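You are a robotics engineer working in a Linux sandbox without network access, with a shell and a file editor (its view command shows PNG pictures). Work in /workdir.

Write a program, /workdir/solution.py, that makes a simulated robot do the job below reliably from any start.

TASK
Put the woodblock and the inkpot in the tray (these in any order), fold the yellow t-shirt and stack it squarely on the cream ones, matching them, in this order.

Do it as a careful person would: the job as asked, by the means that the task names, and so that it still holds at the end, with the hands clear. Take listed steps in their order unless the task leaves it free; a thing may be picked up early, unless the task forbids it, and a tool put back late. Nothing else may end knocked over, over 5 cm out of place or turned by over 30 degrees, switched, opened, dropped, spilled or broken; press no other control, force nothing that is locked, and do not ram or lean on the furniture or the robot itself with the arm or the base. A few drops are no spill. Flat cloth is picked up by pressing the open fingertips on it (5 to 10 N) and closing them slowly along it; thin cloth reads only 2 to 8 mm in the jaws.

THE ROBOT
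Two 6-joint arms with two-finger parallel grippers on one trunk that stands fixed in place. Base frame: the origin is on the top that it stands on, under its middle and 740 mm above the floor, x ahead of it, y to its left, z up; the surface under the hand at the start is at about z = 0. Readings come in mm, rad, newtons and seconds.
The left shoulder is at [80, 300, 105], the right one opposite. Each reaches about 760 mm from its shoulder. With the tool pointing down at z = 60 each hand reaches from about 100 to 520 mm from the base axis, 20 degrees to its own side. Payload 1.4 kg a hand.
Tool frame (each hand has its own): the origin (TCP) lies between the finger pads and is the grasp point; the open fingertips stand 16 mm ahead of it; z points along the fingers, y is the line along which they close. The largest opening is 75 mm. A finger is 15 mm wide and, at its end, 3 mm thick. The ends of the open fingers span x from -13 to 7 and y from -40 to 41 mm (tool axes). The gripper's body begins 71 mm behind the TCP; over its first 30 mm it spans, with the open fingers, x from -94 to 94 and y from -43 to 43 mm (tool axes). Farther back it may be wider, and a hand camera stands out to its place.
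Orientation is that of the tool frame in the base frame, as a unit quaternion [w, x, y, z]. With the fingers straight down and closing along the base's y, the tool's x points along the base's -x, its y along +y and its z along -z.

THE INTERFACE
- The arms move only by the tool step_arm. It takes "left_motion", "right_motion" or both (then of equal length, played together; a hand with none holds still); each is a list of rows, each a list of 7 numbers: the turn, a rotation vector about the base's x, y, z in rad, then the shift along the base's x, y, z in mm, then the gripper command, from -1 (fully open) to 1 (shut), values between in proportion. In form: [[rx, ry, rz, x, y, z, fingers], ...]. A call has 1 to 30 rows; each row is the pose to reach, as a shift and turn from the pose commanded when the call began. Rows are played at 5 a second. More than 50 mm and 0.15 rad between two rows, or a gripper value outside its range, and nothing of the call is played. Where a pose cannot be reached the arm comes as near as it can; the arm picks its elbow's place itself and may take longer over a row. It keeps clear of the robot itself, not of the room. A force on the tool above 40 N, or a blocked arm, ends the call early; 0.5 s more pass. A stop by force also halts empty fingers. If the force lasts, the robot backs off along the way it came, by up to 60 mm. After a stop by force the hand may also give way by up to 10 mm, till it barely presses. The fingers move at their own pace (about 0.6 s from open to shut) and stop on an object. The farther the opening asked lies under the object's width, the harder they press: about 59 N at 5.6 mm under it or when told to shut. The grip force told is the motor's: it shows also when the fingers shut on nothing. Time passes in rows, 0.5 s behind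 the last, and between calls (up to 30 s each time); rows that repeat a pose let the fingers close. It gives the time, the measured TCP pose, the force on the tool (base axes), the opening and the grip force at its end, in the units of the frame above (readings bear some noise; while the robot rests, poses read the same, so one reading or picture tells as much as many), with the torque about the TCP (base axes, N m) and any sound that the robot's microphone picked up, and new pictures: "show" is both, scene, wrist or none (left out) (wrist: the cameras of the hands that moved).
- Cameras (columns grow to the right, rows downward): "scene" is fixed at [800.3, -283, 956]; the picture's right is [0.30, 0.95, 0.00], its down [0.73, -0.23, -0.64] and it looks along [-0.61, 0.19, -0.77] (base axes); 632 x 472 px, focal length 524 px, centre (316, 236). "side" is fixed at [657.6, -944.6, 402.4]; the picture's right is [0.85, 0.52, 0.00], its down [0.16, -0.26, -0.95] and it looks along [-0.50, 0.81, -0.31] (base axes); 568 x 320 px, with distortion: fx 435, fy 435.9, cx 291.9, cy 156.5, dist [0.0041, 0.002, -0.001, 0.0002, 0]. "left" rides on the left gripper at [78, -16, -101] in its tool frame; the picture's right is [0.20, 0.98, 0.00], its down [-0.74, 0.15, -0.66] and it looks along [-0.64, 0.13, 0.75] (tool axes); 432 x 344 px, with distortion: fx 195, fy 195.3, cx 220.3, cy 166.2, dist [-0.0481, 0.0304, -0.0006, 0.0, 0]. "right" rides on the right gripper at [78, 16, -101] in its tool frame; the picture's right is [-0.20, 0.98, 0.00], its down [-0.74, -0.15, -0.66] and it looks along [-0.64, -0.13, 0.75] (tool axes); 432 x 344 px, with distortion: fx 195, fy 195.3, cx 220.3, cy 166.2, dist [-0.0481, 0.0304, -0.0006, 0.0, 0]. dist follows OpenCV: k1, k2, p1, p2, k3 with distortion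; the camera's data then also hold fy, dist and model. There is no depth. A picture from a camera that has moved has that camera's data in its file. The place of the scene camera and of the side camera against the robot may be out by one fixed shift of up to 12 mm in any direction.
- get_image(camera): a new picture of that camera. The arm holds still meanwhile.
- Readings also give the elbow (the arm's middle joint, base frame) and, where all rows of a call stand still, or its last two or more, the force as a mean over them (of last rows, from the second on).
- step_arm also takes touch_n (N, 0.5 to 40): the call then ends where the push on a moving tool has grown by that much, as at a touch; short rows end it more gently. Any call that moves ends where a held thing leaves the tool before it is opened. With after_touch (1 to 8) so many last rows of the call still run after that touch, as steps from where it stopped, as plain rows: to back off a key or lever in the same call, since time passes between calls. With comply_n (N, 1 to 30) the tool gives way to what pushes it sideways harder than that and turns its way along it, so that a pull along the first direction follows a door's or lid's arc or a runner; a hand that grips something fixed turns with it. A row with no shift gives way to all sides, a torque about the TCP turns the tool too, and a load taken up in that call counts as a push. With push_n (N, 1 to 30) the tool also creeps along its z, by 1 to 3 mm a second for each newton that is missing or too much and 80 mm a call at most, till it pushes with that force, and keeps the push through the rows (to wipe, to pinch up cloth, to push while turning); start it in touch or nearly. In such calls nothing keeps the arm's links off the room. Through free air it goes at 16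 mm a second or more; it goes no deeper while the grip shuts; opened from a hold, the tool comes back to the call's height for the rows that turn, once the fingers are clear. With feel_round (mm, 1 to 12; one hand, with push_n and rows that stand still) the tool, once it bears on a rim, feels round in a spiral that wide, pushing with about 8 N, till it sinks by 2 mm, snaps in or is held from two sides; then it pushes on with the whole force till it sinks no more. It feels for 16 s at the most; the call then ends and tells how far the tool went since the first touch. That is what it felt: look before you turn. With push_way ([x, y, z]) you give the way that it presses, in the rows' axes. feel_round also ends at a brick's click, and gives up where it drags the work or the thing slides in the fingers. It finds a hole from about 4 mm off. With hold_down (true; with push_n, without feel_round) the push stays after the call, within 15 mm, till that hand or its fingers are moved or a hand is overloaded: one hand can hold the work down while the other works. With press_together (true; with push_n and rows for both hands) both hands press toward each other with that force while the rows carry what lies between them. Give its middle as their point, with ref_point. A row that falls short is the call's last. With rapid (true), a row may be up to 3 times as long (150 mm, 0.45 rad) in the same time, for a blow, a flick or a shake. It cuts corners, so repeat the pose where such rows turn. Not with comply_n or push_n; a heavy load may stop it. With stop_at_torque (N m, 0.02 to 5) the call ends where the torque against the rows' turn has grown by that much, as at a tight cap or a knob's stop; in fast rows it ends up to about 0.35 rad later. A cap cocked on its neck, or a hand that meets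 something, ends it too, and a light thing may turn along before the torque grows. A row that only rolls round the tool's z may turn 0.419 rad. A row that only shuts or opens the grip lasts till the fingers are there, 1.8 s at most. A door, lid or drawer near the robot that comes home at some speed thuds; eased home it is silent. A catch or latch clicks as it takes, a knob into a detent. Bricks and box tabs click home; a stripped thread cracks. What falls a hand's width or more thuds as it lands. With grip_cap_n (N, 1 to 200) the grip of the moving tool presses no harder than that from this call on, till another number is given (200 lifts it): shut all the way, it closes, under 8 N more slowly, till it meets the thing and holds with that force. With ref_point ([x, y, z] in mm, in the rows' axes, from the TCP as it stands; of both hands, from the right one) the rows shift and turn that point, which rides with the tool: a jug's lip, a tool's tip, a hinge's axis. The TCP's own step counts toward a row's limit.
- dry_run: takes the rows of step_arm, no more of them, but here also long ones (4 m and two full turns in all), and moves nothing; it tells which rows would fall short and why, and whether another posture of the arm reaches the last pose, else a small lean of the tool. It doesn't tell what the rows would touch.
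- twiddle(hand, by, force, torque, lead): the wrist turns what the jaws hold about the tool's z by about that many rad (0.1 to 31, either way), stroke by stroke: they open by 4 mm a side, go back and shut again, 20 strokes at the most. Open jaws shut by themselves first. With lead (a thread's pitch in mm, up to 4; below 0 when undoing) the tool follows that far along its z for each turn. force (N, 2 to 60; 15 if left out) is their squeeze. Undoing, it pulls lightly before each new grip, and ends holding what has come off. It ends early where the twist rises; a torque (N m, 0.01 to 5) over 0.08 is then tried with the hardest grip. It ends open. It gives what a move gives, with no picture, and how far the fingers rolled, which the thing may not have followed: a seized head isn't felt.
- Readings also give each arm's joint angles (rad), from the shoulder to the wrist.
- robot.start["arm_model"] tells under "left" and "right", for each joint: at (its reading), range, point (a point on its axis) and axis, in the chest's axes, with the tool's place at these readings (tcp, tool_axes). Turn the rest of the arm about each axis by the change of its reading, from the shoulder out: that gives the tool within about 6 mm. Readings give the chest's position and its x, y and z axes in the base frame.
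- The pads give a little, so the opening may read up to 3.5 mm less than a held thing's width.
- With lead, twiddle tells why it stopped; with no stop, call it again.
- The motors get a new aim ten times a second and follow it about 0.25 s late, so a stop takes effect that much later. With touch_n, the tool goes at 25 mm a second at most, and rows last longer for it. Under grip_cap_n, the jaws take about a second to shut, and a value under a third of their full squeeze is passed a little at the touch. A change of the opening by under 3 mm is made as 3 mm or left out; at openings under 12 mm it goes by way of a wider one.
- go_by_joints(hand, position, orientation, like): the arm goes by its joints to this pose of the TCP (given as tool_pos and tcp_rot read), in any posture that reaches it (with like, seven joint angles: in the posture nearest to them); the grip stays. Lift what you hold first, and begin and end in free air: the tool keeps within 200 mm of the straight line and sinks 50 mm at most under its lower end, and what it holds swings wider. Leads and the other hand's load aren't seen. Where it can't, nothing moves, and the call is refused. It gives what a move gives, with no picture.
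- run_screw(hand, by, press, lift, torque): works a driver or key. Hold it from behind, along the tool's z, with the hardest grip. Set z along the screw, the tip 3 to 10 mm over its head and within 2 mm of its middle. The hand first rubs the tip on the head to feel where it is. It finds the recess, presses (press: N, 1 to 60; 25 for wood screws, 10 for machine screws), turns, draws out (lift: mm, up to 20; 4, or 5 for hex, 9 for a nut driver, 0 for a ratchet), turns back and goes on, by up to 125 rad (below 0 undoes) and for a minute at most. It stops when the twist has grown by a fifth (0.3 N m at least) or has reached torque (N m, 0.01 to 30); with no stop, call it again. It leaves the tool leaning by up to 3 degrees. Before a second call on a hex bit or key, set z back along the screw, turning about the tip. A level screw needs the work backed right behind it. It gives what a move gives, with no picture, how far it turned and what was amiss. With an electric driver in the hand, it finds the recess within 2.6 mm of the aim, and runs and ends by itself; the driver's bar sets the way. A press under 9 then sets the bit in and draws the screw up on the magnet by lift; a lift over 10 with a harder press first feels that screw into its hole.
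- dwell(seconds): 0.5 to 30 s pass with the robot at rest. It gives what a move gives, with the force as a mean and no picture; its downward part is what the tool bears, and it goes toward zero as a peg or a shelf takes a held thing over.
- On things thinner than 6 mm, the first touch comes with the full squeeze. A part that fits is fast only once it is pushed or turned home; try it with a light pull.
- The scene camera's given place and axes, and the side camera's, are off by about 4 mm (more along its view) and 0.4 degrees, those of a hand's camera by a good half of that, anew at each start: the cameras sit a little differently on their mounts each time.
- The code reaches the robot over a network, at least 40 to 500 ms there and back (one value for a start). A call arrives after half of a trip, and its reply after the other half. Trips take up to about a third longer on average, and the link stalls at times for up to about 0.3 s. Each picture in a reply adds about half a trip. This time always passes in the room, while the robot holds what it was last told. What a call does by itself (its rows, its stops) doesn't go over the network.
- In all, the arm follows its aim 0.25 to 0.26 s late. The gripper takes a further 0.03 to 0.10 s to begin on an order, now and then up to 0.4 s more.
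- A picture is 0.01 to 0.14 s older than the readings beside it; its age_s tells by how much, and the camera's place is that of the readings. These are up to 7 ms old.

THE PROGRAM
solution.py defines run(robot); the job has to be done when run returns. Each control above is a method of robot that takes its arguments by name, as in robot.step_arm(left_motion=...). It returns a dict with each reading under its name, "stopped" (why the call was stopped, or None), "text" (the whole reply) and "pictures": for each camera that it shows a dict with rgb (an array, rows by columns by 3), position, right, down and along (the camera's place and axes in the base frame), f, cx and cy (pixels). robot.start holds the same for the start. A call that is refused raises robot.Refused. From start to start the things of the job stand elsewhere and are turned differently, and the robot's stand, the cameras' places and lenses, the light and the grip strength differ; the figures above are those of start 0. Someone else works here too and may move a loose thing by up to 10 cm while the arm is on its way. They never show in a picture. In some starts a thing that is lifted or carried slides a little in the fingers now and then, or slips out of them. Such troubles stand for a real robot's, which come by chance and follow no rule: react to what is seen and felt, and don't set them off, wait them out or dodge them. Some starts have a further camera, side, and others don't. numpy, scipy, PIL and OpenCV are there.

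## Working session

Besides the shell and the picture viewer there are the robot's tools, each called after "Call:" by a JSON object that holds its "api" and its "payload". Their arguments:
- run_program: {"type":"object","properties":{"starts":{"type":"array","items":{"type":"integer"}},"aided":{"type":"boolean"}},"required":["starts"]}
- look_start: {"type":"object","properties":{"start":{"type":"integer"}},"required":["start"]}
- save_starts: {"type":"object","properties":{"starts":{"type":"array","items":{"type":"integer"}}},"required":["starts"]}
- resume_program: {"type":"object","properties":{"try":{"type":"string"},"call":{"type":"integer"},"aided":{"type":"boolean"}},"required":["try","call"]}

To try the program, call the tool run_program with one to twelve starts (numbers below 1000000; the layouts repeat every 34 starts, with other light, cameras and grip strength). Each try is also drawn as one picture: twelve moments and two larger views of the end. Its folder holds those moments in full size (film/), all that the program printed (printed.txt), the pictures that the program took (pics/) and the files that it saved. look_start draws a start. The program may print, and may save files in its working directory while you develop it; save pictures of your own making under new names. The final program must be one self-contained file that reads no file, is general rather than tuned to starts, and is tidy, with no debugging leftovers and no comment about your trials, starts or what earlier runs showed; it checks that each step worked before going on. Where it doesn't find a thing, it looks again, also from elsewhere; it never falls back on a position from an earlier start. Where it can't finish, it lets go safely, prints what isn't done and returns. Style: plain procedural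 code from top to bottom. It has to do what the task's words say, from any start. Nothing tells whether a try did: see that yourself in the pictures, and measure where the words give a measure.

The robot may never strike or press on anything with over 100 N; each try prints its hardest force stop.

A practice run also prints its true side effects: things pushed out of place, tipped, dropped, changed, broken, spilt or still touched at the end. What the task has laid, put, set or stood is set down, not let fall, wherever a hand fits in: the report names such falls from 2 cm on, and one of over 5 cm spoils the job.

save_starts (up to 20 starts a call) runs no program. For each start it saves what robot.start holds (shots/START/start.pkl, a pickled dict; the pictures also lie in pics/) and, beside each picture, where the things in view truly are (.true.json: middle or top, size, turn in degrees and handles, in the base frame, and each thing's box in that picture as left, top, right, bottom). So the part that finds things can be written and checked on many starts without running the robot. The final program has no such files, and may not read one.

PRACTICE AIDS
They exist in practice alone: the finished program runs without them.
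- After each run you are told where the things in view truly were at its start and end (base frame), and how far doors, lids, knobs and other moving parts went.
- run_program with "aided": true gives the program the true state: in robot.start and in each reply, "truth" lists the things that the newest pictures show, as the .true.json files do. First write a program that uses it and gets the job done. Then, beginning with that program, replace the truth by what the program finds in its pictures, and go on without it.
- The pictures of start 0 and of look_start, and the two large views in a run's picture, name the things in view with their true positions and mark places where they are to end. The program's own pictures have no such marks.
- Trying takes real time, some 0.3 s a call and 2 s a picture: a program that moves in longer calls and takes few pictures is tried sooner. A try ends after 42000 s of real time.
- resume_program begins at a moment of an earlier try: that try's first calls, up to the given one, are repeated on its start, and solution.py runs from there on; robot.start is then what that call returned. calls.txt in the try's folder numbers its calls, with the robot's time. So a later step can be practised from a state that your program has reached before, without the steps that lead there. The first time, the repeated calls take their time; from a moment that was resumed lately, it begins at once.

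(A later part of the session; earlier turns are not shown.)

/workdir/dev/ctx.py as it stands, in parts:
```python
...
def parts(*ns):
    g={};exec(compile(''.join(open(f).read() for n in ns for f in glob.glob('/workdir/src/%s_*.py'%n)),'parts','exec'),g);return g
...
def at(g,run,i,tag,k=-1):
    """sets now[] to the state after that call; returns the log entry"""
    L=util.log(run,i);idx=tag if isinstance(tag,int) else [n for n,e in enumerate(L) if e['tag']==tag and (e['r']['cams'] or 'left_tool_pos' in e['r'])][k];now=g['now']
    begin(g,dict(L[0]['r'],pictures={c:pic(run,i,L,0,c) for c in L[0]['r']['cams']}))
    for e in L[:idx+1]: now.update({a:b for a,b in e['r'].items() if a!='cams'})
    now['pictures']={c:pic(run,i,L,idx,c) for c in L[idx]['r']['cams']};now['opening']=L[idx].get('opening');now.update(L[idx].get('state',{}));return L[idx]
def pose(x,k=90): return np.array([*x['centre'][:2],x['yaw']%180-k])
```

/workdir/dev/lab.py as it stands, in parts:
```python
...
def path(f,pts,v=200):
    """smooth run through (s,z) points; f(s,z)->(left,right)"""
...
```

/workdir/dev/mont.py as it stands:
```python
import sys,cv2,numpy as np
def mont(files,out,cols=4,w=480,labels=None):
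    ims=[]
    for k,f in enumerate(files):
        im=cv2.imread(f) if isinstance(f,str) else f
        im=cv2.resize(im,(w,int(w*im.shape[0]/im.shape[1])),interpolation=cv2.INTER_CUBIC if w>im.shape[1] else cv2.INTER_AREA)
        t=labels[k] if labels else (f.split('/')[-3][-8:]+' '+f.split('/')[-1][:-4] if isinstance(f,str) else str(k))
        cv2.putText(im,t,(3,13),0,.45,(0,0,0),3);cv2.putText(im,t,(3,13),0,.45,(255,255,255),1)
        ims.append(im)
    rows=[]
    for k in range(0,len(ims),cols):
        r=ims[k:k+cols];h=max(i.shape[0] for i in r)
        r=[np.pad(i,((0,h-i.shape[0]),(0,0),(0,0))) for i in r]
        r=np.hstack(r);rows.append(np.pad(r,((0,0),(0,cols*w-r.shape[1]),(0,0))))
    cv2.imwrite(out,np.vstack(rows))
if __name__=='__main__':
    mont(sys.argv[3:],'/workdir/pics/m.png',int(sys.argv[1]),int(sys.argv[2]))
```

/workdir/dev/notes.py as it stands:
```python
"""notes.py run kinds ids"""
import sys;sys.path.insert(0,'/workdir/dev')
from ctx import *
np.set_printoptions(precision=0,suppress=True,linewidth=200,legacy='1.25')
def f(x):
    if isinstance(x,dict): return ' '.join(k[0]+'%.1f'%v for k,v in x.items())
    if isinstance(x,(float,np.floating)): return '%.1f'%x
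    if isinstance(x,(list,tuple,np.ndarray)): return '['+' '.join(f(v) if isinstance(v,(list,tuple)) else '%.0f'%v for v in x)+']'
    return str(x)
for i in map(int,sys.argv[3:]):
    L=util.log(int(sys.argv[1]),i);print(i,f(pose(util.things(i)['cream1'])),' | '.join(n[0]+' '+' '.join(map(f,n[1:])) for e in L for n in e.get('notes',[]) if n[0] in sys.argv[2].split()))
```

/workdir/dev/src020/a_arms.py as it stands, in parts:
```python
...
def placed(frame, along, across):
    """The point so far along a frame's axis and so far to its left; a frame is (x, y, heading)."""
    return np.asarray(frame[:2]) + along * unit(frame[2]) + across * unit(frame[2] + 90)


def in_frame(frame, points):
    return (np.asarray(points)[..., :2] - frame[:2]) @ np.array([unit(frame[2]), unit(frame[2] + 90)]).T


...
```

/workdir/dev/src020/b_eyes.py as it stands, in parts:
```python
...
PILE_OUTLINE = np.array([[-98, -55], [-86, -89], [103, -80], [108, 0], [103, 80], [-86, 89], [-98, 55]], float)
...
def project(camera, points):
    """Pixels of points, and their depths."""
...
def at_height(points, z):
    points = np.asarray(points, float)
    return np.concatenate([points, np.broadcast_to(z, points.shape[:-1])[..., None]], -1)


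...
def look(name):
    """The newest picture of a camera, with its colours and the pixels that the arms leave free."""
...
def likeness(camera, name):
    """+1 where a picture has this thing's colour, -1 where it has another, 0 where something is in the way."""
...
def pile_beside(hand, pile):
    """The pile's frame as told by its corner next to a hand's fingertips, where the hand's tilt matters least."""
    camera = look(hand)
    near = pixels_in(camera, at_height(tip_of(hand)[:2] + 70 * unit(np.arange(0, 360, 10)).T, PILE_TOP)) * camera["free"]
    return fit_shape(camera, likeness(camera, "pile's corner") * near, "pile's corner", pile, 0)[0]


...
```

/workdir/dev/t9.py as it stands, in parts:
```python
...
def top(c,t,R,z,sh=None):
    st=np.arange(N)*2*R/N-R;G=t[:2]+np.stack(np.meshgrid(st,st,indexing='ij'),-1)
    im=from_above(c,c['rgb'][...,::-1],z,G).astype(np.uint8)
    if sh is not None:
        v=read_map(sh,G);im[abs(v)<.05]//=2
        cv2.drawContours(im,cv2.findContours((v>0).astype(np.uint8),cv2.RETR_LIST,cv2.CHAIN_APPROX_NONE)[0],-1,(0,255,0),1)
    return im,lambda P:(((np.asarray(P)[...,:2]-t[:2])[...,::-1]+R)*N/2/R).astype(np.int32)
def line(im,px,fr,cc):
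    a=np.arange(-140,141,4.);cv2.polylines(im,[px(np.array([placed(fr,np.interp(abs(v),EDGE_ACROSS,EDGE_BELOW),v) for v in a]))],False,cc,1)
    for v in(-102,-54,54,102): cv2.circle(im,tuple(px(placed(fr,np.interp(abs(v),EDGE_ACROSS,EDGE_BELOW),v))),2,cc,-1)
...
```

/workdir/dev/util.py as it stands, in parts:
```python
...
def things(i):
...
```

```bash
cd /workdir; python3 dev/t27.py 20 282 291 280 283 301 273
```

```text
== 282
    0 start tray on board [-129.   -0.] 0 board [358. 354.   8.]
20 l 0 [  9.   0. -14.] [  9.  -0. -13.] start [ 22. 160.] 6 cmd [  -9. -130.] far [ 0. 93.] end [  1. 123.] 2 moved [ -3. -61.  -4.] -> [355. 293.   4.] 
      seen lack [ -9. -77.] -5 shift [0. 0. 0.]
25 l 0 [  4.  -0. -15.] [  4.  -0. -14.] start [-13. 159.] 5 cmd [  -8. -149.] far [-26.  98.] end [-24. 128.] 2 moved [  0. -87.   0.] -> [355. 206.   4.] 
      seen lack [-3.  5.] -5 shift [0. 0. 0.]
    51 bring_near.push_board tray on board [-131.    3.] 0 board [347. 118.   2.]
51 l 0 [  4.  -0. -15.] [  4.   0. -14.] start [  2. 163.] 4 cmd [ -17. -153.] far [-15.  99.] end [-11. 128.] 3 moved [ -8. -88.  -2.] -> [347. 118.   2.] 
      seen lack [-11. -93.] -4 shift [-12.   0.   0.]
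56 l 0 [  0.  -0. -15.] [  0.  -1. -14.] start [-18. 157.] 6 cmd [ -18. -155.] far [-24. 100.] end [-21. 127.] 2 moved [ -7. -95.   4.] -> [340.  23.   6.] 
      seen lack [-5.  1.] 0 shift [-12.   0.   0.]
    65 take_side.pinch tray on board [-130.    6.] 0 board [340.  22.   6.]
    87 slide_board.push_board tray on board [-130.    0.] 0 board [372.  97. -11.]
87 r 0 [ 4.  0. 15.] [ 4.  0. 16.] start [ -74. -160.] 6 cmd [ 10. 167.] far [-63. -89.] end [ -60. -112.] 5 moved [ 32.  75. -17.] -> [372.  97. -11.] 
      seen lack [-63. 239.] -20 shift [-12.   0.   0.]
    92 slide_board.push_board tray on board [-129.   -5.] 0 board [375. 162. -11.]
92 r 0 [-11.   0.  15.] [-11.   0.  16.] start [  23. -165.] 6 cmd [-11. 147.] far [ -6. -87.] end [   1. -109.] 6 moved [ 3. 65.  0.] -> [375. 162. -11.] 
    93 slide_board.push_board tray on board [-131.   -9.] 0 board [377. 170. -11.]
      seen lack [-53. 178.] -20 shift [-12.   0.   0.]
    97 slide_board.push_board tray on board [-129.  -13.] 1 board [378. 236. -12.]
97 r 0 [-11.  10.  15.] [-11.  11.  16.] start [  20. -175.] 6 cmd [-10. 160.] far [ -7. -85.] end [   5. -105.] 9 moved [ 1. 66. -1.] -> [378. 236. -12.] 
      seen lack [-41. 112.] -20 shift [-12.   0.   0.]
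102 l 0 [-10.  10.  15.] [-10.  10.  15.] start [  25. -182.] 6 cmd [-13. 133.] far [ -8. -91.] end [  -2. -116.] 1 moved [ 2. 38.  0.] -> [382. 280. -11.] 
      seen lack [-36.  77.] -21 shift [-12.   0.   0.]
    107 slide_board.push_board tray on board [-130.  -17.] 1 board [390. 362. -14.]
107 l 0 [-12.   0.  14.] [-12.   0.  13.] start [  18. -188.] 8 cmd [-10. 181.] far [-14. -95.] end [  -6. -126.] 0 moved [ 8. 82. -3.] -> [390. 362. -14.] 
      seen lack [-27.  -8.] -22 shift [-12.   0.   0.]
== 291
    0 start tray on board [-130.    1.] 0 board [347. 194.  -5.]
24 l 0 [ -6.  -1. -15.] [ -6.  -1. -14.] start [-13. 155.] 4 cmd [ -25. -141.] far [-21.  97.] end [-21. 126.] 2 moved [-17. -85.  -3.] -> [330. 109.  -8.] 
      seen lack [  0. -82.] -2 shift [0. 0. 0.]
29 l 0 [ -8.   0. -15.] [ -8.  -1. -14.] start [-34. 158.] 4 cmd [ -20. -142.] far [-31.  96.] end [-31. 124.] 2 moved [-11. -79.   2.] -> [319.  30.  -6.] 
      seen lack [-1. -2.] 0 shift [0. 0. 0.]
85 r 0 [-6.  0. 15.] [-6.  0. 16.] start [ -53. -139.] 5 cmd [ 23. 137.] far [-60. -85.] end [ -54. -106.] 8 moved [ 45.  59. -17.] -> [365.  89. -23.] 
      seen lack [-55.  78.] -17 shift [-11.  29.   0.]
90 r 0 [-23.   0.  15.] [-23.   0.  17.] start [  13. -146.] 7 cmd [ 22. 151.] far [ -8. -80.] end [  -1. -100.] 11 moved [12. 84.  3.] -> [377. 173. -20.] 
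      seen lack [-35.  -3.] -14 shift [-11.  29.   0.]
== 280
    0 start tray on board [-129.   -0.] 0 board [389. 307.   0.]
20 l 0 [ -0.   0. -15.] [  0.  -0. -14.] start [ 25. 156.] 8 cmd [ -32. -168.] far [ 3. 98.] end [  2. 128.] 1 moved [ -27. -107.  -10.] -> [362. 200. -10.] 
      seen lack [10.  1.] -10 shift [0. 0. 0.]
46 l 0 [-10.  -0. -15.] [-10.  -0. -14.] start [-35. 168.] 5 cmd [ -27. -154.] far [-35.  98.] end [-36. 127.] 2 moved [-11. -84.   2.] -> [351. 116.  -8.] 
      seen lack [  -6. -104.] 2 shift [-17.   7.   0.]
    51 bring_near.push_board tray on board [-130.    3.] 0 board [332.  21.  -6.]
51 l 0 [ -8.  -0. -15.] [ -8.  -1. -14.] start [-21. 164.] 4 cmd [ -34. -167.] far [-23.  92.] end [-22. 119.] 3 moved [-19. -95.   2.] -> [332.  21.  -6.] 
      seen lack [ 0. -7.] 3 shift [-17.   7.   0.]
82 r 0 [-8. -0. 15.] [-7.  0. 15.] start [ -53. -157.] 7 cmd [ 30. 150.] far [-53. -90.] end [ -50. -113.] 4 moved [ 39.  68. -12.] -> [371.  89. -18.] 
      seen lack [-49. 202.] -19 shift [-17.   7.   0.]
    87 slide_board.push_board tray on board [-130.   -4.] 0 board [388. 177. -17.]
87 r 0 [-19.   0.  15.] [-19.   1.  15.] start [  18. -162.] 6 cmd [ 16. 169.] far [-10. -85.] end [  -3. -109.] 5 moved [17. 88.  1.] -> [388. 177. -17.] 
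      seen lack [-34. 118.] -17 shift [-17.   7.   0.]
92 l 0 [-17.  10.  15.] [-17.  10.  15.] start [  27. -164.] 8 cmd [  4. 129.] far [ -1. -94.] end [   7. -122.] 1 moved [ 8. 55.  1.] -> [396. 234. -16.] 
    93 slide_board.push_board tray on board [-130.   -8.] 0 board [396. 236. -16.]
      seen lack [-24.  66.] -16 shift [-17.   7.   0.]
97 l 0 [-16.  -0.  14.] [-16.  -0.  13.] start [  29. -168.] 8 cmd [  1. 147.] far [ -2. -95.] end [   3. -128.] 1 moved [ 7. 69.  2.] -> [403. 305. -14.] 
      seen lack [-13.   1.] -14 shift [-17.   7.   0.]
== 283
    0 start tray on board [-130.    0.] 0 board [348. 131.  13.]
27 l 0 [ 13.  -0. -15.] [ 13.  -1. -15.] start [ 22. 163.] 3 cmd [   2. -173.] far [ 4. 90.] end [  4. 117.] 4 moved [ -2. -99.  -3.] -> [346.  32.  10.] 
      seen lack [  4. -14.] -3 shift [0. 0. 0.]
77 r 0 [10.  0. 14.] [11. -0. 16.] start [ -74. -149.] 5 cmd [  6. 163.] far [-67. -78.] end [ -68. -100.] 5 moved [ 36.  72. -18.] -> [382. 103.  -8.] 
    78 slide_board.push_board tray on board [-130.   -3.] 0 board [383. 108.  -9.]
      seen lack [-35.  11.] -22 shift [-11.   5.   0.]
== 301
    0 start tray on board [-130.   -0.] 0 board [400. 371.   2.]
24 l 0 [  2.  20. -15.] [  2.  20. -15.] start [ 34. 171.] 7 cmd [ -23. -143.] far [12. 99.] end [ 14. 124.] 3 moved [-23. -67. -11.] -> [377. 304.  -9.] 
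      seen lack [  15. -199.] -12 shift [0. 0. 0.]
    29 bring_near.push_board tray on board [-130.    3.] 0 board [368. 211.  -9.]
29 l 0 [-10.  -0. -14.] [-10.  -1. -14.] start [-51. 178.] 10 cmd [ -14. -170.] far [-40.  99.] end [-45. 131.] -1 moved [ -9. -90.   1.] -> [368. 211.  -9.] 
      seen lack [   9. -108.] -12 shift [0. 0. 0.]
34 l 0 [-10.  -0. -15.] [-10.  -1. -14.] start [-48. 175.] 7 cmd [  -9. -118.] far [-41. 100.] end [-43. 131.] -1 moved [ -3. -42.   1.] -> [365. 169.  -8.] 
      seen lack [  4. -66.] -12 shift [0. 0. 0.]
39 l 0 [-10.  -0. -15.] [-10.  -0. -13.] start [-39. 182.] 7 cmd [ -17. -148.] far [-37.  98.] end [-36. 130.] -0 moved [ -6. -64.   1.] -> [359. 105.  -7.] 
      seen lack [-1. -1.] -11 shift [0. 0. 0.]
65 l 0 [ -9.   0. -15.] [ -9.  -1. -15.] start [ -6. 165.] 6 cmd [ -32. -175.] far [-10.  92.] end [-12. 116.] 1 moved [ -24. -103.   -3.] -> [335.   2. -10.] 
      seen lack [ 6. -7.] -3 shift [  0. -12.   0.]
96 r 0 [-12.  -0.  15.] [-12.  -1.  14.] start [   1. -156.] 7 cmd [ 26. 142.] far [  3. -92.] end [   1. -121.] 1 moved [11. 79.  1.] -> [347.  81.  -9.] 
      seen lack [  2. 288.] -12 shift [  0. -12.   0.]
    101 slide_board.push_board tray on board [-131.   -2.] 0 board [364. 163.  -8.]
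101 r 0 [-10.   0.  15.] [-10.   0.  15.] start [  -6. -161.] 5 cmd [ 27. 152.] far [ -9. -90.] end [ -10. -116.] 3 moved [17. 82.  1.] -> [364. 163.  -8.] 
      seen lack [  5. 209.] -11 shift [  0. -12.   0.]
106 l 0 [-9. 10. 15.] [-9. 10. 15.] start [ -16. -163.] 6 cmd [ 30. 160.] far [-10. -98.] end [ -11. -127.] 3 moved [14. 98.  1.] -> [378. 264.  -7.] 
    107 slide_board.push_board tray on board [-130.   -6.] 0 board [378. 265.  -7.]
      seen lack [ 11. 110.] -9 shift [  0. -12.   0.]
111 l 0 [-7. -0. 15.] [-7. -0. 14.] start [ -17. -168.] 8 cmd [ 27. 113.] far [ -12. -100.] end [ -18. -131.] 1 moved [ 6. 48.  4.] -> [384. 313.  -3.] 
      seen lack [13. 64.] -6 shift [  0. -12.   0.]
116 l 0 [-4. -0. 14.] [-4. -0. 13.] start [ -39. -172.] 5 cmd [ 33. 135.] far [ -23. -102.] end [ -27. -133.] 1 moved [16. 65. -2.] -> [400. 378.  -5.] 
      seen lack [ 3. -0.] -8 shift [  0. -12.   0.]
== 273
    0 start tray on board [-130.   -0.] 0 board [370. 249. -19.]
20 l 0 [-17.  -1. -15.] [-17.  -1. -14.] start [-41. 160.] 7 cmd [ -42. -133.] far [-37.  96.] end [-37. 126.] 0 moved [-17. -71.   4.] -> [353. 178. -15.] 
      seen lack [-11. -87.] 3 shift [0. 0. 0.]
    25 bring_near.push_board tray on board [-130.    3.] 0 board [327.  94. -13.]
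25 l 0 [-14.   0. -15.] [-14.  -0. -14.] start [ -8. 162.] 7 cmd [ -56. -143.] far [-18.  97.] end [-15. 127.] 1 moved [-26. -84.   2.] -> [327.  94. -13.] 
      seen lack [-6. -1.] 5 shift [0. 0. 0.]
52 l 0 [-13.  -0. -15.] [-13.  -1. -14.] start [-29. 163.] 4 cmd [ -26. -130.] far [-25.  91.] end [-26. 120.] 1 moved [-12. -60.   1.] -> [315.  34. -12.] 
      seen lack [-1. -6.] 1 shift [10. -1.  0.]
    83 slide_board.push_board tray on board [-131.   -3.] 0 board [350. 125. -20.]
83 r 0 [-12.   0.  15.] [-12.  -0.  14.] start [ -38. -160.] 7 cmd [ 39. 166.] far [-37. -92.] end [ -35. -122.] 2 moved [35. 91. -8.] -> [350. 125. -20.] 
      seen lack [-22. 130.] -2 shift [10. -1.  0.]
88 r 0 [-19.   0.  14.] [-19.   0.  14.] start [  22. -166.] 4 cmd [ 20. 129.] far [  2. -87.] end [   6. -115.] 2 moved [ 7. 50.  4.] -> [357. 175. -16.] 
    89 slide_board.push_board tray on board [-130.   -7.] 0 board [358. 179. -16.]
      seen lack [-10.  86.] 1 shift [10. -1.  0.]
93 l 0 [-16.  10.  15.] [-16.  10.  15.] start [  -1. -173.] 4 cmd [ 27. 169.] far [-16. -96.] end [ -12. -125.] 2 moved [20. 91.  0.] -> [378. 270. -16.] 
      seen lack [-3. -3.] 1 shift [10. -1.  0.]
```

```bash
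cd /workdir; python3 dev/t9.py 20 281 291 274; python3 dev/notes.py 20 "collar1 collar2 held" 281 291 274 273 278; python3 - <<'E'
import sys;sys.path.insert(0,'dev');import util,numpy as np
np.set_printoptions(precision=0,suppress=True,linewidth=200,legacy='1.25')
L=util.log(20,281)
for k,e in enumerate(L):
    r=e['r']
    if 'left_tool_pos' in r and 20<k<50: print(k,e['tag'],np.array(r['left_tool_pos']),np.array(r['right_tool_pos']),list(r['cams']),[x['neck'] for x in r.get('truth') or [] if 'neck' in x])
print(L[0]['r']['cams']['scene'])
E
```

```text
281 [339 78 7] held r2.7 | collar1 2.6 [205 -252 -24] [222 -210 -14] | collar2 3.2 [0 3] | collar2 2.5 [-7 -4] | held l2.2 r2.2 | held l8.2 | held r5.7
291 [410 190 -5] held r2.7 | collar1 1.4 [209 -184 -5] [222 -178 -14] | collar2 2.2 [9 -19] | collar2 3.0 [5 3] | held l2.7 r2.3 | held l6.5 | held r3.4 | held r3.4 | held r5.3
274 [401 40 0] held r2.9 | collar1 1.4 [215 -192 -20] [222 -210 -14] | collar2 3.1 [-1 -3] | collar2 2.5 [-10 -2] | held l2.3 r2.6 | held l7.2 | held r7.0
273 [431 231 -18] held r6.8 | collar1 0.8 [237 -155 1] [222 -138 -14] | collar2 2.2 [-7 -12] | collar2 2.4 [-1 -2] | held l2.2 r2.2 | held l7.5 | held r6.5
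278 [362 -27 -12] held r4.4 | collar1 2.3 [191 -210 -23] [222 -243 -14] | collar2 2.5 [16 9] | collar2 2.6 [14 11] | held l1.9 r1.9 | held l5.9 | held r7.8
21 sight_pile.hover [399. 150.  82.] [ 325. -567.  185.] ['left'] [[90.0, -470.0, 5.0]]
22 sight_pile.hover [290. 420. 185.] [256. 132.  80.] ['right', 'left'] [[90.0, -470.0, 5.0]]
23 drag_out.clear_view [248. 406. 186.] [ 217. -150.  187.] ['scene'] [[90.0, -470.0, 5.0]]
24 drag_out.hover [248. 406. 186.] [ 157. -415.   54.] ['right'] [[90.0, -470.0, 5.0]]
25 drag_out.pinch [248. 406. 186.] [ 136. -420.   22.] ['right'] [[90.0, -470.0, 5.0]]
26 drag_out.pinch [248. 406. 186.] [ 135. -422.   20.] ['right'] [[89.0, -469.0, 5.0]]
27 drag_out.carry [282. 229. 186.] [369. -42.  72.] [] [[270.0, -183.0, 2.0]]
28 drag_out.let_go [282. 228. 186.] [370. -37. 116.] ['right'] [[270.0, -184.0, 2.0]]
29 take_shoulders.clear_view [269. 243. 185.] [ 212. -142.  188.] ['scene'] [[270.0, -184.0, 2.0]]
30 take_shoulders.clear_view [269. 244. 185.] [ 156. -665.  183.] ['scene'] [[270.0, -184.0, 2.0]]
31 take_shoulders.hover [ 285. -160.   46.] [ 198. -386.   55.] ['right', 'left'] [[270.0, -184.0, 2.0]]
32 take_shoulders.pinch [ 291. -156.   30.] [ 189. -383.   23.] ['right', 'left'] [[272.0, -184.0, 1.0]]
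33 take_shoulders.pinch [ 291. -157.   28.] [ 193. -383.   18.] ['right', 'left'] [[272.0, -185.0, 1.0]]
34 halve.carry [224. 167. 486.] [183. -92. 495.] ['scene'] [[215.0, 101.0, 388.0]]
36 halve.carry [460. 164. 250.] [485. -83. 245.] ['scene'] [[448.0, 109.0, 135.0]]
38 halve.carry [265. 130.  95.] [ 309. -108.   90.] [] [[361.0, 99.0, 51.0]]
39 halve.carry [245. 127.  72.] [ 290. -110.   71.] ['scene'] [[353.0, 98.0, 54.0]]
41 halve.let_go [242. 129. 115.] [ 287. -112.  115.] ['right', 'left'] [[353.0, 98.0, 54.0]]
42 take_side.clear_view [246. 190. 186.] [ 212. -455.  188.] ['scene'] [[353.0, 98.0, 54.0]]
43 take_side.clear_view [246. 193. 186.] [ 323. -565.  186.] ['scene'] [[353.0, 98.0, 54.0]]
44 take_side.hover [434. 133.  98.] [ 323. -565.  186.] ['left'] [[353.0, 98.0, 54.0]]
45 take_side.pinch [427. 134.  72.] [ 323. -565.  186.] ['left'] [[354.0, 97.0, 53.0]]
46 take_side.pinch [426. 136.  70.] [ 324. -565.  186.] ['left'] [[355.0, 99.0, 51.0]]
47 take_side.hover [428. 144.  74.] [283. 106.  99.] ['right', 'left'] [[356.0, 98.0, 51.0]]
48 take_side.pinch [431. 146.  74.] [283. 104.  69.] ['right', 'left'] [[356.0, 98.0, 51.0]]
49 take_side.pinch [432. 146.  74.] [284. 106.  64.] ['right'] [[356.0, 100.0, 51.0]]
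{'position': array([-129., -559.,  963.]), 'right': array([ 1., -1.,  0.]), 'down': array([-1., -1., -1.]), 'along': array([ 0.,  0., -1.]), 'f': 421.3, 'cx': 316.0, 'cy': 236.0, 'age_s': 0.036}
```

View /workdir/pics/m.png

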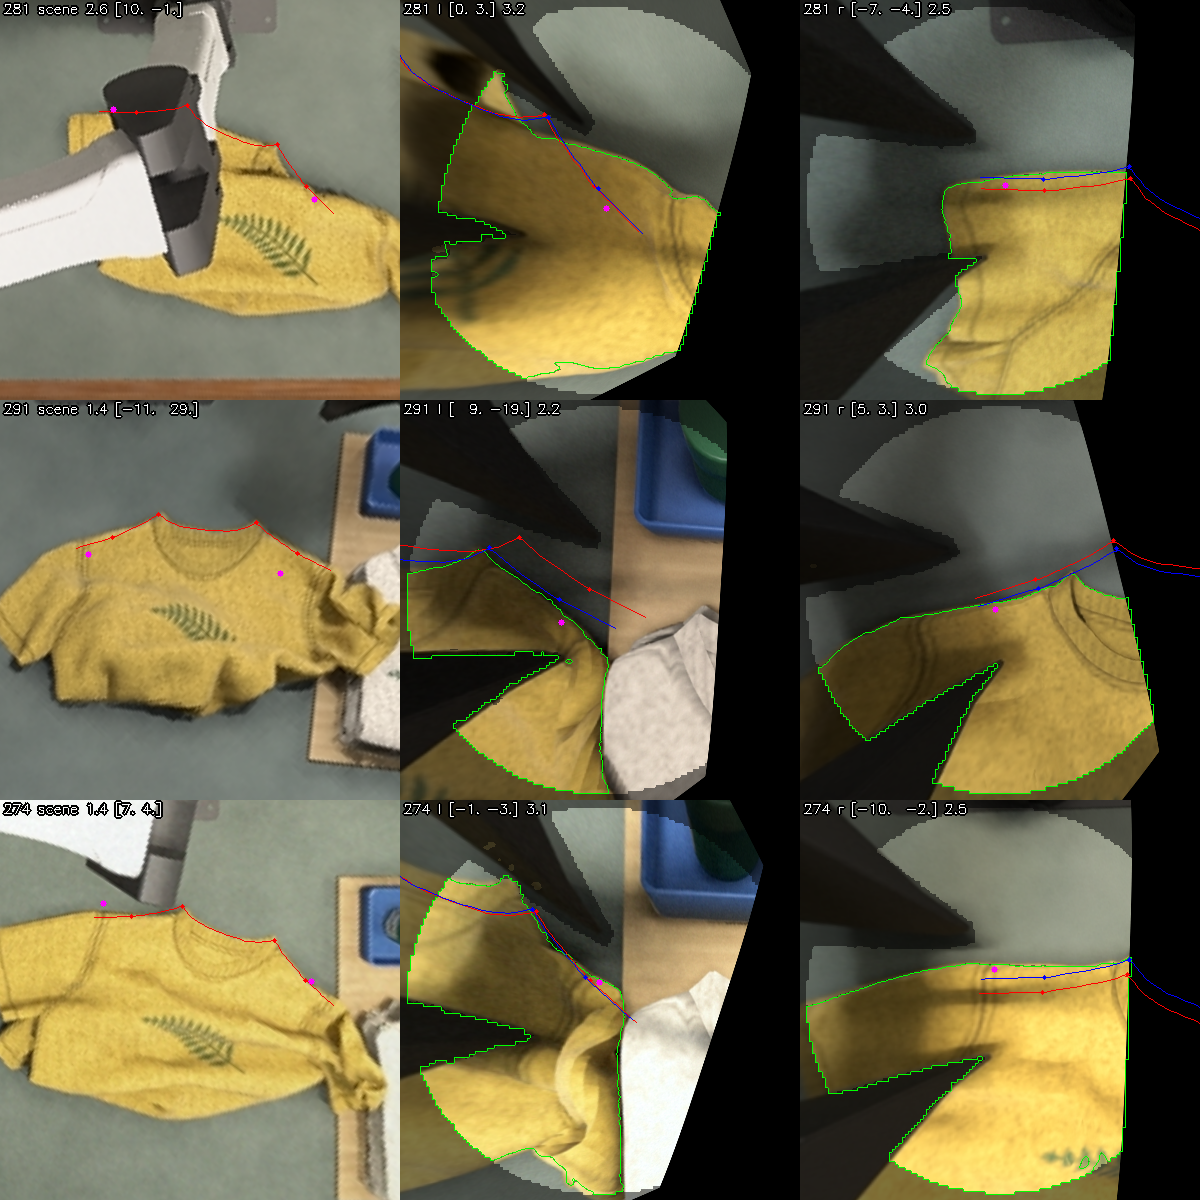

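```bash
cd /workdir; cat > dev/t36.py <<'E'
"""sight errors vs truth"""
import sys;sys.path.insert(0,'/workdir/dev')
from ctx import *
np.set_printoptions(precision=0,suppress=True,linewidth=200,legacy='1.25')
g=parts('a','b');globals().update({k:v for k,v in g.items() if k[0]!='_'})
for spec in sys.argv[1:]:
  run,ids=spec.split(':');run=int(run)
  for i in map(int,ids.split(',')):
    L=util.log(run,i);T=None;out=[];sh=None
    for e in L:
        for x in e['r'].get('truth') or []:
            if x['name'].startswith('folded') and x['centre'][2]>30: T=pose(x)
        for n in e.get('notes',[]):
            if n[0]=='sight':
                sc=n[3];w=placed(sc,*n[2]);out.append('%s wrist-true %s'%(n[1][0],in_frame(T,w)));s0=in_frame(T,sc);a=sc[2]-T[2]
            if n[0]=='end': sh=(n[1]+n[2])/2
    if out: print(i,'scene-true',s0,'%.0f'%a,out,'shift',L[-1]['state']['scene shift'][:2],'end centre',sh,'cam',np.array(L[0]['r']['cams']['scene']['position']))
E
python3 dev/t36.py 20:273,274,278,280,281,282,283,288,291,292,298,301 15:239,246,248,267,257,261,238,242,250,251,245,269; python3 dev/t18.py 20 take_shoulders.clear_view:scene:0,take_shoulders.clear_view:scene:1,drag_out.clear_view:scene:0,drag_out.let_go:right:0 281
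```

```text
273 scene-true [ 2. -3.] 2 ['l wrist-true [11.  1.]', 'r wrist-true [16. -4.]'] shift [10. -1.] end centre [-0.  0.] cam [ 193. -591.  909.]
274 scene-true [ 0. -4.] 1 ['l wrist-true [ 8. -2.]', 'r wrist-true [8. 3.]'] shift [7. 4.] end centre [ 4. -8.] cam [ -56. -630.  933.]
278 scene-true [-7.  0.] 1 ['l wrist-true [-14.  -1.]', 'r wrist-true [-12.  -8.]'] shift [-7. -3.] end centre [ 9. -7.] cam [ 962. -385.  678.]
280 scene-true [-5.  2.] 0 ['l wrist-true [-24.   7.]'] shift [-17.   7.] end centre [3. 0.] cam [975. 192. 903.]
281 scene-true [ 0. -7.] 2 ['l wrist-true [14. -7.]', 'r wrist-true [  9. -12.]'] shift [10. -1.] end centre [26. -9.] cam [-129. -559.  963.]
282 scene-true [-5. -2.] 1 ['l wrist-true [-18.  -1.]'] shift [-12.   0.] end centre [ 11. -15.] cam [1272.  610.  959.]
283 scene-true [-5. 11.] 1 ['l wrist-true [-8.  6.]', 'r wrist-true [-24.  31.]'] shift [-11.   5.] end centre [ 6. -6.] cam [682. 487. 832.]
288 scene-true [-4.  2.] 0 ['l wrist-true [-26.  13.]', 'r wrist-true [-12.   5.]'] shift [-13.   8.] end centre [-2. -0.] cam [ 934. -352.  810.]
291 scene-true [-7. 20.] 0 ['l wrist-true [-21.  50.]', 'r wrist-true [-23.  52.]'] shift [-11.  29.] end centre [17. 10.] cam [1133. -867. 1380.]
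292 scene-true [-1. -9.] 1 ['l wrist-true [-28.  -3.]', 'r wrist-true [-20.  -8.]'] shift [-20.   4.] end centre [ 8. -2.] cam [ 974. -276.  706.]
298 scene-true [-1. -1.] 1 ['l wrist-true [-31.  -3.]', 'r wrist-true [-13.   6.]'] shift [-18.   3.] end centre [4. 4.] cam [ 880. -316.  789.]
301 scene-true [7. 3.] 0 ['l wrist-true [  8. -10.]'] shift [  0. -12.] end centre [  5. -11.] cam [475. 907. 762.]
239 scene-true [-1.  4.] 1 ['l wrist-true [-15. -20.]'] shift [-18. -17.] end centre [ 5. -0.] cam [964. 662. 676.]
246 scene-true [-4. -4.] 1 ['l wrist-true [-25.  -1.]'] shift [-18.   2.] end centre [  5. -16.] cam [864. 234. 992.]
267 scene-true [3. 3.] 0 ['l wrist-true [ -5. -14.]'] shift [ -7. -15.] end centre [3. 6.] cam [560. 838. 813.]
261 scene-true [-6. -2.] 1 ['l wrist-true [-5.  6.]', 'r wrist-true [-3.  6.]'] shift [3. 7.] end centre [13. -9.] cam [ 342. -620.  900.]
238 scene-true [ 1. -6.] 0 ['l wrist-true [ -8. -12.]', 'r wrist-true [-8.  5.]'] shift [-8.  3.] end centre [16. -2.] cam [ 912. -403. 1284.]
242 scene-true [ 1. -8.] 1 ['l wrist-true [-29.  -7.]', 'r wrist-true [-14. -14.]'] shift [-20.  -2.] end centre [ 8. -8.] cam [ 991. -353.  679.]
250 scene-true [-2. -4.] 1 ['l wrist-true [-0. -6.]', 'r wrist-true [-9.  2.]'] shift [-3.  2.] end centre [ 0. -6.] cam [ 787. -333.  894.]
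251 scene-true [-7.  6.] 1 ['l wrist-true [-21.  28.]', 'r wrist-true [-22.  65.]'] shift [-12.  20.] end centre [ 3. -4.] cam [   4. -595.  952.]
245 scene-true [-3.  7.] 1 ['l wrist-true [1. 4.]', 'r wrist-true [-5. 28.]'] shift [1. 8.] end centre [27.  3.] cam [ 905. -398. 1262.]
269 scene-true [-4. 10.] 1 ['l wrist-true [-14.  14.]', 'r wrist-true [-23.  37.]'] shift [-18.   8.] end centre [ 6. -4.] cam [ 887. -337.  763.]
```

View /workdir/pics/m.png

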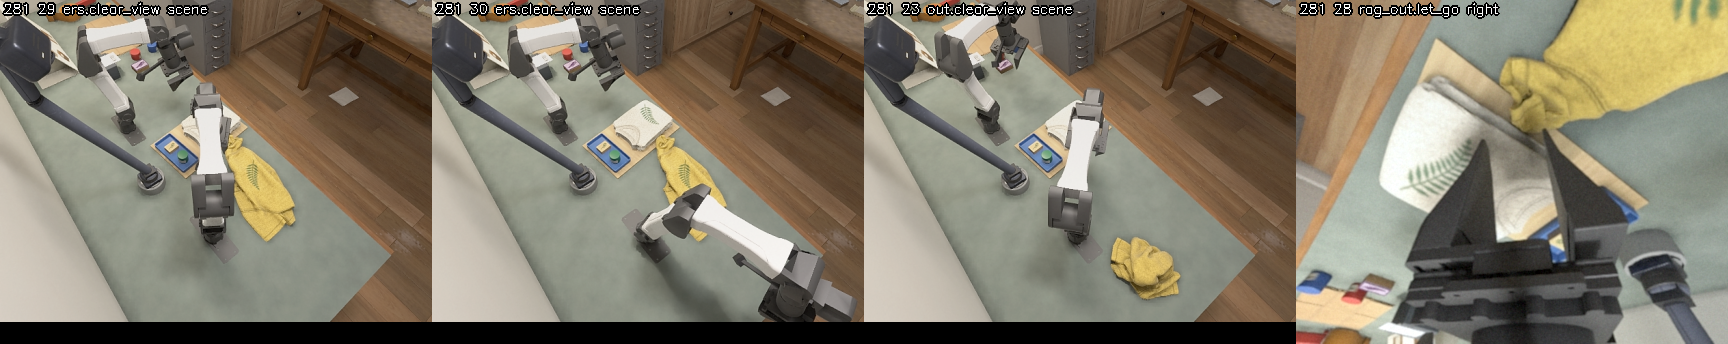

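```bash
cd /workdir; cat > dev/t37.py <<'E'
"""sight fits: scene guess (red), fit (blue), truth (green)"""
import sys;sys.path.insert(0,'/workdir/dev')
from ctx import *
np.set_printoptions(precision=0,suppress=True,linewidth=200,legacy='1.25')
g=parts('a','b');globals().update({k:v for k,v in g.items() if k[0]!='_'});ims=[];labs=[]
for spec in sys.argv[1:]:
  run,ids=spec.split(':');run=int(run)
  for i in map(int,ids.split(',')):
    L=util.log(run,i);T=None
    for k,e in enumerate(L):
        for x in e['r'].get('truth') or []:
            if x['name'].startswith('folded') and x['centre'][2]>30: T=pose(x)
        for n in e.get('notes',[]):
            if n[0]=='sight':
                at(g,run,i,k);h=n[1];c=look(h);sc=n[3];fit=pile_beside(h,sc);im=c['rgb'][...,::-1].copy()
                s=likeness(c,"pile's corner");cv2.drawContours(im,cv2.findContours((s>0).astype(np.uint8),cv2.RETR_LIST,cv2.CHAIN_APPROX_NONE)[0],-1,(255,0,255),1)
                for fr,cc in((sc,(0,0,255)),(fit,(255,0,0)),(T,(0,255,0))):
                    O=np.vstack([np.linspace(a,b,8) for a,b in zip(PILE_OUTLINE,np.roll(PILE_OUTLINE,-1,0))])
                    p,d=project(c,at_height([placed(fr,*q) for q in O],48))
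                    for a,b,da,db in zip(p,np.roll(p,-1,0),d,np.roll(d,-1)):
                        if min(da,db)>20: cv2.line(im,tuple(a.astype(int)),tuple(b.astype(int)),cc,1)
                ims.append(im);labs.append('%d %s %s'%(i,h[0],in_frame(T,fit)))
mont(ims,'/workdir/pics/m.png',4,432,labs)
E
python3 dev/t37.py 20:291,283,298,292 15:251,269,245,242
```

```text
(no output)
```

View /workdir/pics/m.png

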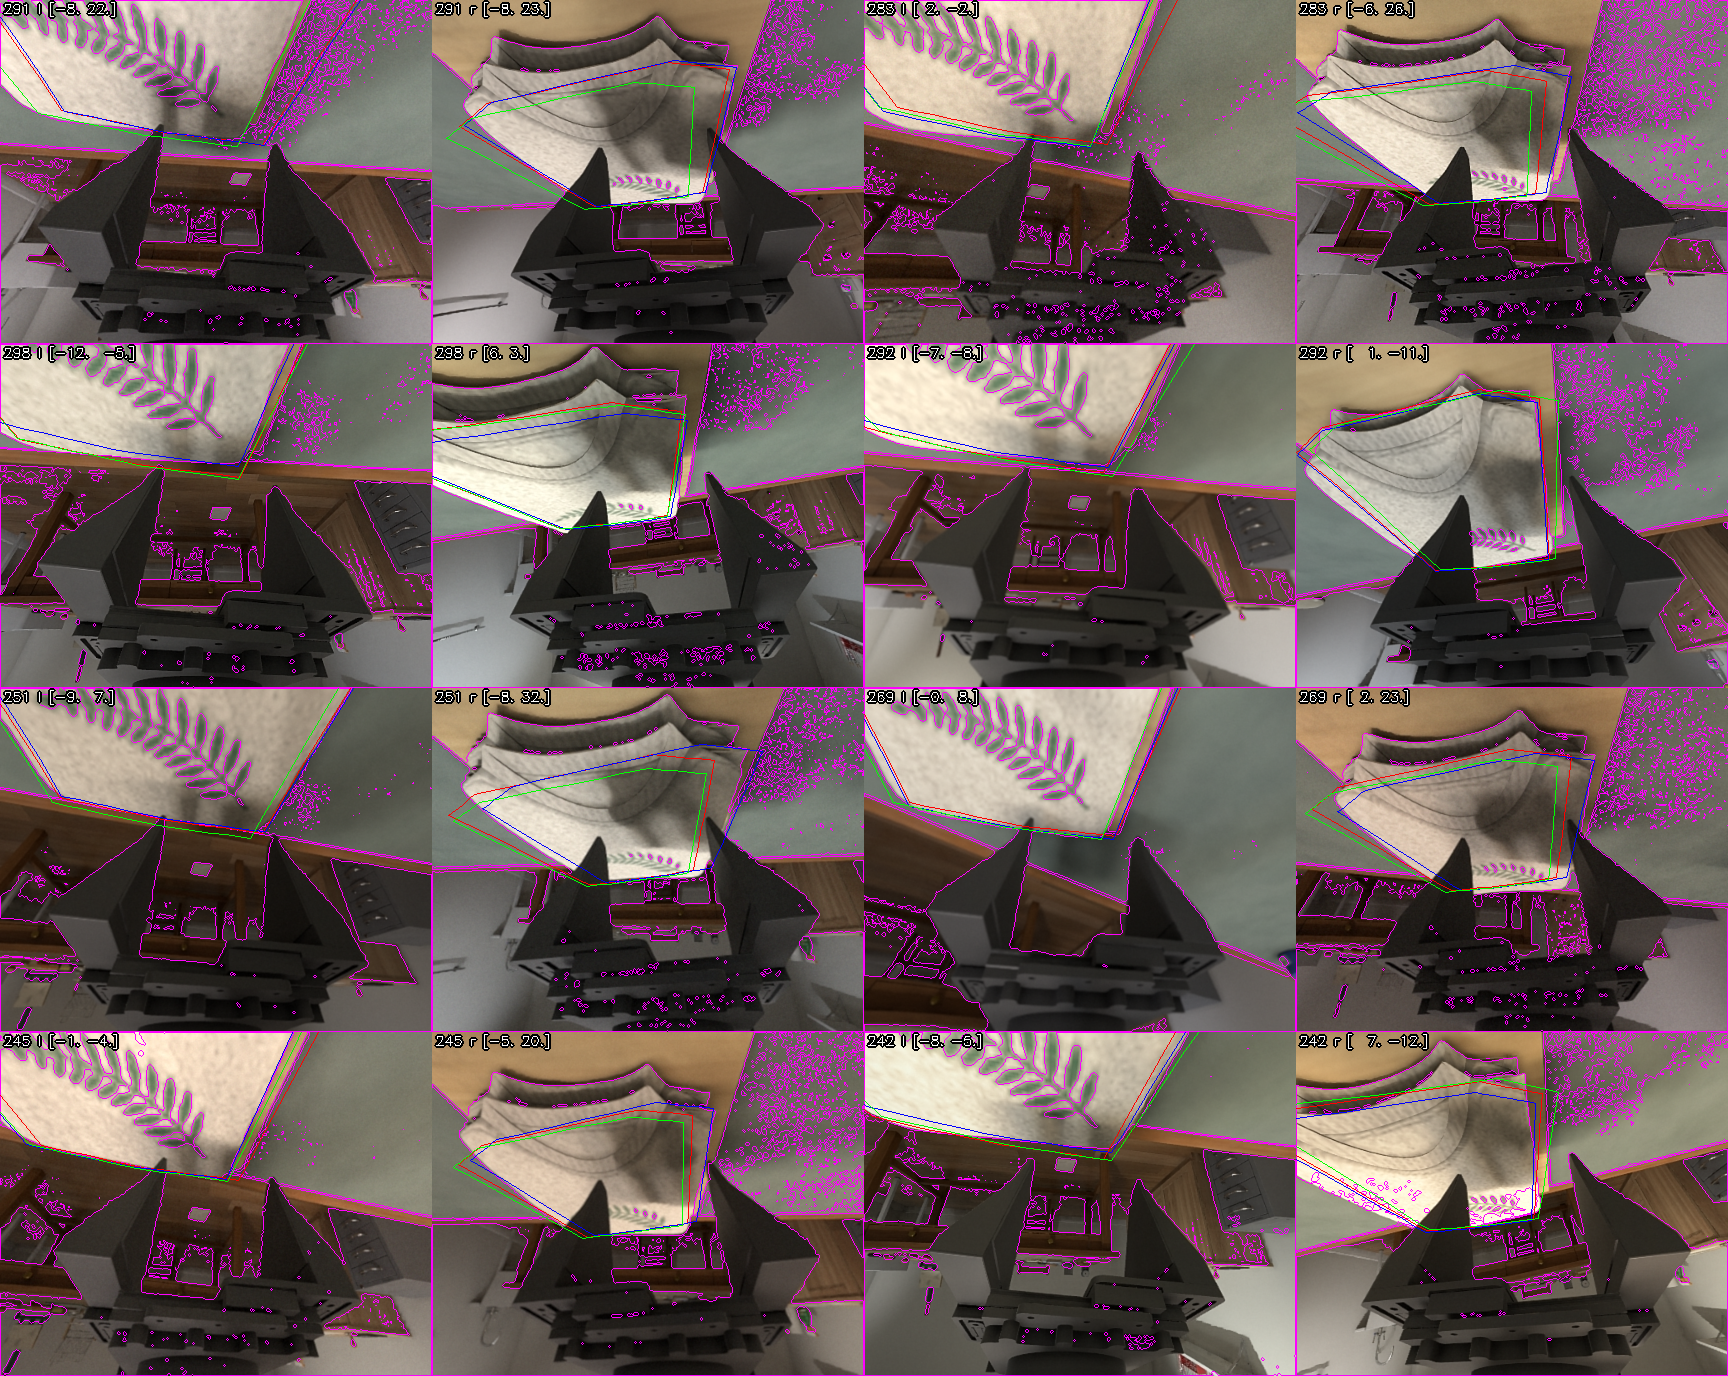

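```bash
cd /workdir; cat > dev/t38.py <<'E'
"""after the drag: all scene views from above, with the true neck"""
import sys;sys.path.insert(0,'/workdir/dev')
sys.argv.insert(1,'0')
from t9 import *
ims=[];labs=[]
for spec in sys.argv[2:]:
  run,ids=spec.split(':');run=int(run)
  for i in map(int,ids.split(',')):
    L=util.log(run,i);ks=[k for k,e in enumerate(L) if e['tag']=='take_shoulders.clear_view' and 'scene' in e['r']['cams']]
    p=[e['r']['right_tool_pos'] for e in L if e['tag']=='drag_out.pinch'][-1]
    for k in ks[:2]:
        at(g,run,i,k);nk=[x['neck'] for e in L[:k+1] for x in e['r'].get('truth') or [] if 'neck' in x][-1]
        im,px=top(look('scene'),np.array([300,nk[1],0]),220,4);cv2.circle(im,tuple(px(nk)),4,(0,0,255),-1);ims.append(im);labs.append('%d cuff %d %d'%(i,*p[:2]))
mont(ims,'/workdir/pics/m.png',4,400,labs)
E
python3 - <<'E'
import sys,glob;sys.path.insert(0,'dev');import util,numpy as np
for d in sorted(glob.glob('runs/0[12]*_start*')):
    run,i=int(d[5:8]),int(d.split('start')[1])
    if run<13: continue
    try: L=util.log(run,i)
    except: continue
    p=[e['r']['right_tool_pos'] for e in L if e['tag'].endswith('.pinch') and e['tag'].split('.')[0] in('drag_out','take_cuff')]
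    if p: print(run,i,'lay',i%34,np.round(p[-1][:2]),end=' | ')
E
python3 - <<'E'
import sys;sys.path.insert(0,'/workdir/dev');import util,numpy as np
print()
for i in range(34):
    t=util.things(i);y=t['yellow t-shirt'];print(i,y['centre'][:2],y['neck'][:2],round(np.degrees(np.arctan2(y['neck'][1]-y['centre'][1],y['neck'][0]-y['centre'][0]))%360),t['cream1']['centre'][:2])
E
```

```text
14 0 lay 0 [ 244. -449.] | 14 12 lay 12 [ 181. -442.] | 14 14 lay 14 [ 169. -427.] | 14 16 lay 16 [ 193. -566.] | 14 17 lay 17 [ 186. -482.] | 14 2 lay 2 [ 156. -473.] | 14 22 lay 22 [ 169. -444.] | 14 25 lay 25 [ 262. -517.] | 14 3 lay 3 [ 337. -413.] | 14 4 lay 4 [ 251. -521.] | 14 6 lay 6 [ 172. -494.] | 14 7 lay 7 [ 154. -447.] | 15 238 lay 0 [ 243. -451.] | 15 239 lay 1 [ 304. -225.] | 15 242 lay 4 [ 250. -523.] | 15 245 lay 7 [ 152. -441.] | 15 246 lay 8 [250. -93.] | 15 250 lay 12 [ 190. -432.] | 15 251 lay 13 [ 304. -389.] | 15 261 lay 23 [ 233. -328.] | 15 267 lay 29 [ 283. -201.] | 15 269 lay 31 [ 235. -423.] | 16 0 lay 0 [ 244. -448.] | 16 12 lay 12 [ 170. -444.] | 16 13 lay 13 [ 306. -393.] | 16 14 lay 14 [ 156. -439.] | 16 16 lay 16 [ 177. -576.] | 16 18 lay 18 [ 262. -428.] | 16 2 lay 2 [ 151. -479.] | 16 22 lay 22 [ 160. -450.] | 16 3 lay 3 [ 329. -422.] | 16 6 lay 6 [ 177. -498.] | 16 7 lay 7 [ 144. -449.] | 16 9 lay 9 [ 144. -423.] | 20 273 lay 1 [ 289. -236.] | 20 274 lay 2 [ 138. -489.] | 20 278 lay 6 [ 156. -508.] | 20 280 lay 8 [ 231. -106.] | 20 281 lay 9 [ 135. -422.] | 20 282 lay 10 [ 264. -110.] | 20 283 lay 11 [ 216. -321.] | 20 288 lay 16 [ 182. -578.] | 20 291 lay 19 [ 248. -276.] | 20 292 lay 20 [ 184. -546.] | 20 298 lay 26 [ 236. -437.] | 20 301 lay 29 [ 266. -211.] | 
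0 [266.0, -548.0] [189.0, -509.0] 153 [359.0, 42.0]
1 [354.0, -316.0] [270.0, -297.0] 167 [431.0, 231.0]
2 [174.0, -576.0] [102.0, -529.0] 147 [401.0, 40.0]
3 [362.0, -516.0] [284.0, -478.0] 154 [430.0, -12.0]
4 [300.0, -626.0] [216.0, -607.0] 167 [412.0, 34.0]
5 [316.0, -449.0] [230.0, -444.0] 177 [415.0, 97.0]
6 [183.0, -599.0] [114.0, -546.0] 142 [362.0, -27.0]
7 [213.0, -518.0] [127.0, -508.0] 173 [394.0, 28.0]
8 [277.0, -207.0] [200.0, -168.0] 153 [453.0, 308.0]
9 [160.0, -522.0] [90.0, -470.0] 143 [339.0, 78.0]
10 [346.0, -192.0] [259.0, -185.0] 175 [421.0, 364.0]
11 [277.0, -409.0] [193.0, -387.0] 165 [409.0, 147.0]
12 [213.0, -536.0] [133.0, -502.0] 157 [366.0, 27.0]
13 [320.0, -493.0] [244.0, -451.0] 151 [382.0, 62.0]
14 [213.0, -529.0] [129.0, -508.0] 166 [368.0, 34.0]
15 [324.0, -491.0] [239.0, -475.0] 169 [388.0, 93.0]
16 [239.0, -659.0] [155.0, -636.0] 165 [370.0, -19.0]
17 [195.0, -592.0] [123.0, -544.0] 146 [353.0, -2.0]
18 [323.0, -510.0] [238.0, -493.0] 169 [373.0, 79.0]
19 [312.0, -372.0] [228.0, -351.0] 166 [410.0, 190.0]
20 [225.0, -648.0] [145.0, -615.0] 158 [364.0, -21.0]
21 [148.0, -576.0] [65.0, -550.0] 163 [342.0, 5.0]
22 [189.0, -551.0] [113.0, -509.0] 151 [389.0, -15.0]
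23 [273.0, -422.0] [190.0, -398.0] 164 [433.0, 110.0]
24 [197.0, -521.0] [118.0, -485.0] 156 [404.0, 100.0]
25 [300.0, -613.0] [219.0, -583.0] 160 [398.0, 7.0]
26 [285.0, -526.0] [205.0, -493.0] 158 [387.0, 58.0]
27 [209.0, -607.0] [126.0, -582.0] 163 [371.0, -3.0]
28 [242.0, -522.0] [158.0, -500.0] 165 [378.0, 4.0]
29 [346.0, -286.0] [260.0, -282.0] 177 [463.0, 376.0]
30 [225.0, -582.0] [141.0, -560.0] 165 [370.0, -3.0]
31 [259.0, -514.0] [179.0, -479.0] 156 [356.0, 91.0]
32 [227.0, -595.0] [141.0, -583.0] 172 [407.0, 36.0]
33 [240.0, -550.0] [169.0, -500.0] 145 [402.0, 20.0]
```

```bash
cd /workdir; cat dev/p16.py | head -60; python3 - <<'E'
import sys;sys.path.insert(0,'dev');import util
print([e['tag'] for e in util.log(16,9)])
E
python3 dev/t38.py 20:281,274,278,288 15:245,250
```

```text
#        along leg way
VARIANT={0:(0,80,55),6:(0,80,55),13:(0,80,55),7:(10,80,55),3:(10,80,55),9:(10,80,55),2:(10,95,35),12:(20,80,55),16:(20,80,55),18:(20,80,55),14:(20,95,35),22:(10,95,35)}
def main(robot):
    now.update(robot.start, robot=robot, scene=robot.start["pictures"]["scene"], opening=dict.fromkeys(HANDS, 75.0))
    now["table"] = {name: table_hues(robot.start["pictures"][name]) for name in ("scene", *HANDS)}
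    now["scene shift"] = np.zeros(3)
    glimpse = find("tray", look("scene"))
    tray, pile = survey(60 if glimpse is None else glimpse[1])
    V=VARIANT[layout()];P.update(along=V[0],leg=V[1],way=V[2]);note('variant',V)
    drag_out(pile)
    place=now['collar'][0]
    shirt = see_shirt((*placed(place, 70, 0), place[2]), 240, 460, 4)
    misfit, collar = find_collar(shirt, place, np.array([60, 60, 35]), (-128,128), 12);note('collar1',misfit,collar,place)
    p,inward=shoulder_point(collar,111)
    move({'left':swing('left',(*placed(collar,40,150),150),-60,75)},500,wait=1,show='wrist')
    hover({'left':p},{'left':yaws_for('left',p,inward,25)},0,60)
['start', 'survey.clear_view', 'survey.clear_view', 'drag_out.clear_view', 'drag_out.hover', 'drag_out.pinch', 'drag_out.pinch', 'drag_out.carry', 'drag_out.let_go', 'see_shirt.clear_view', 'see_shirt.clear_view', '', 'hover']
```

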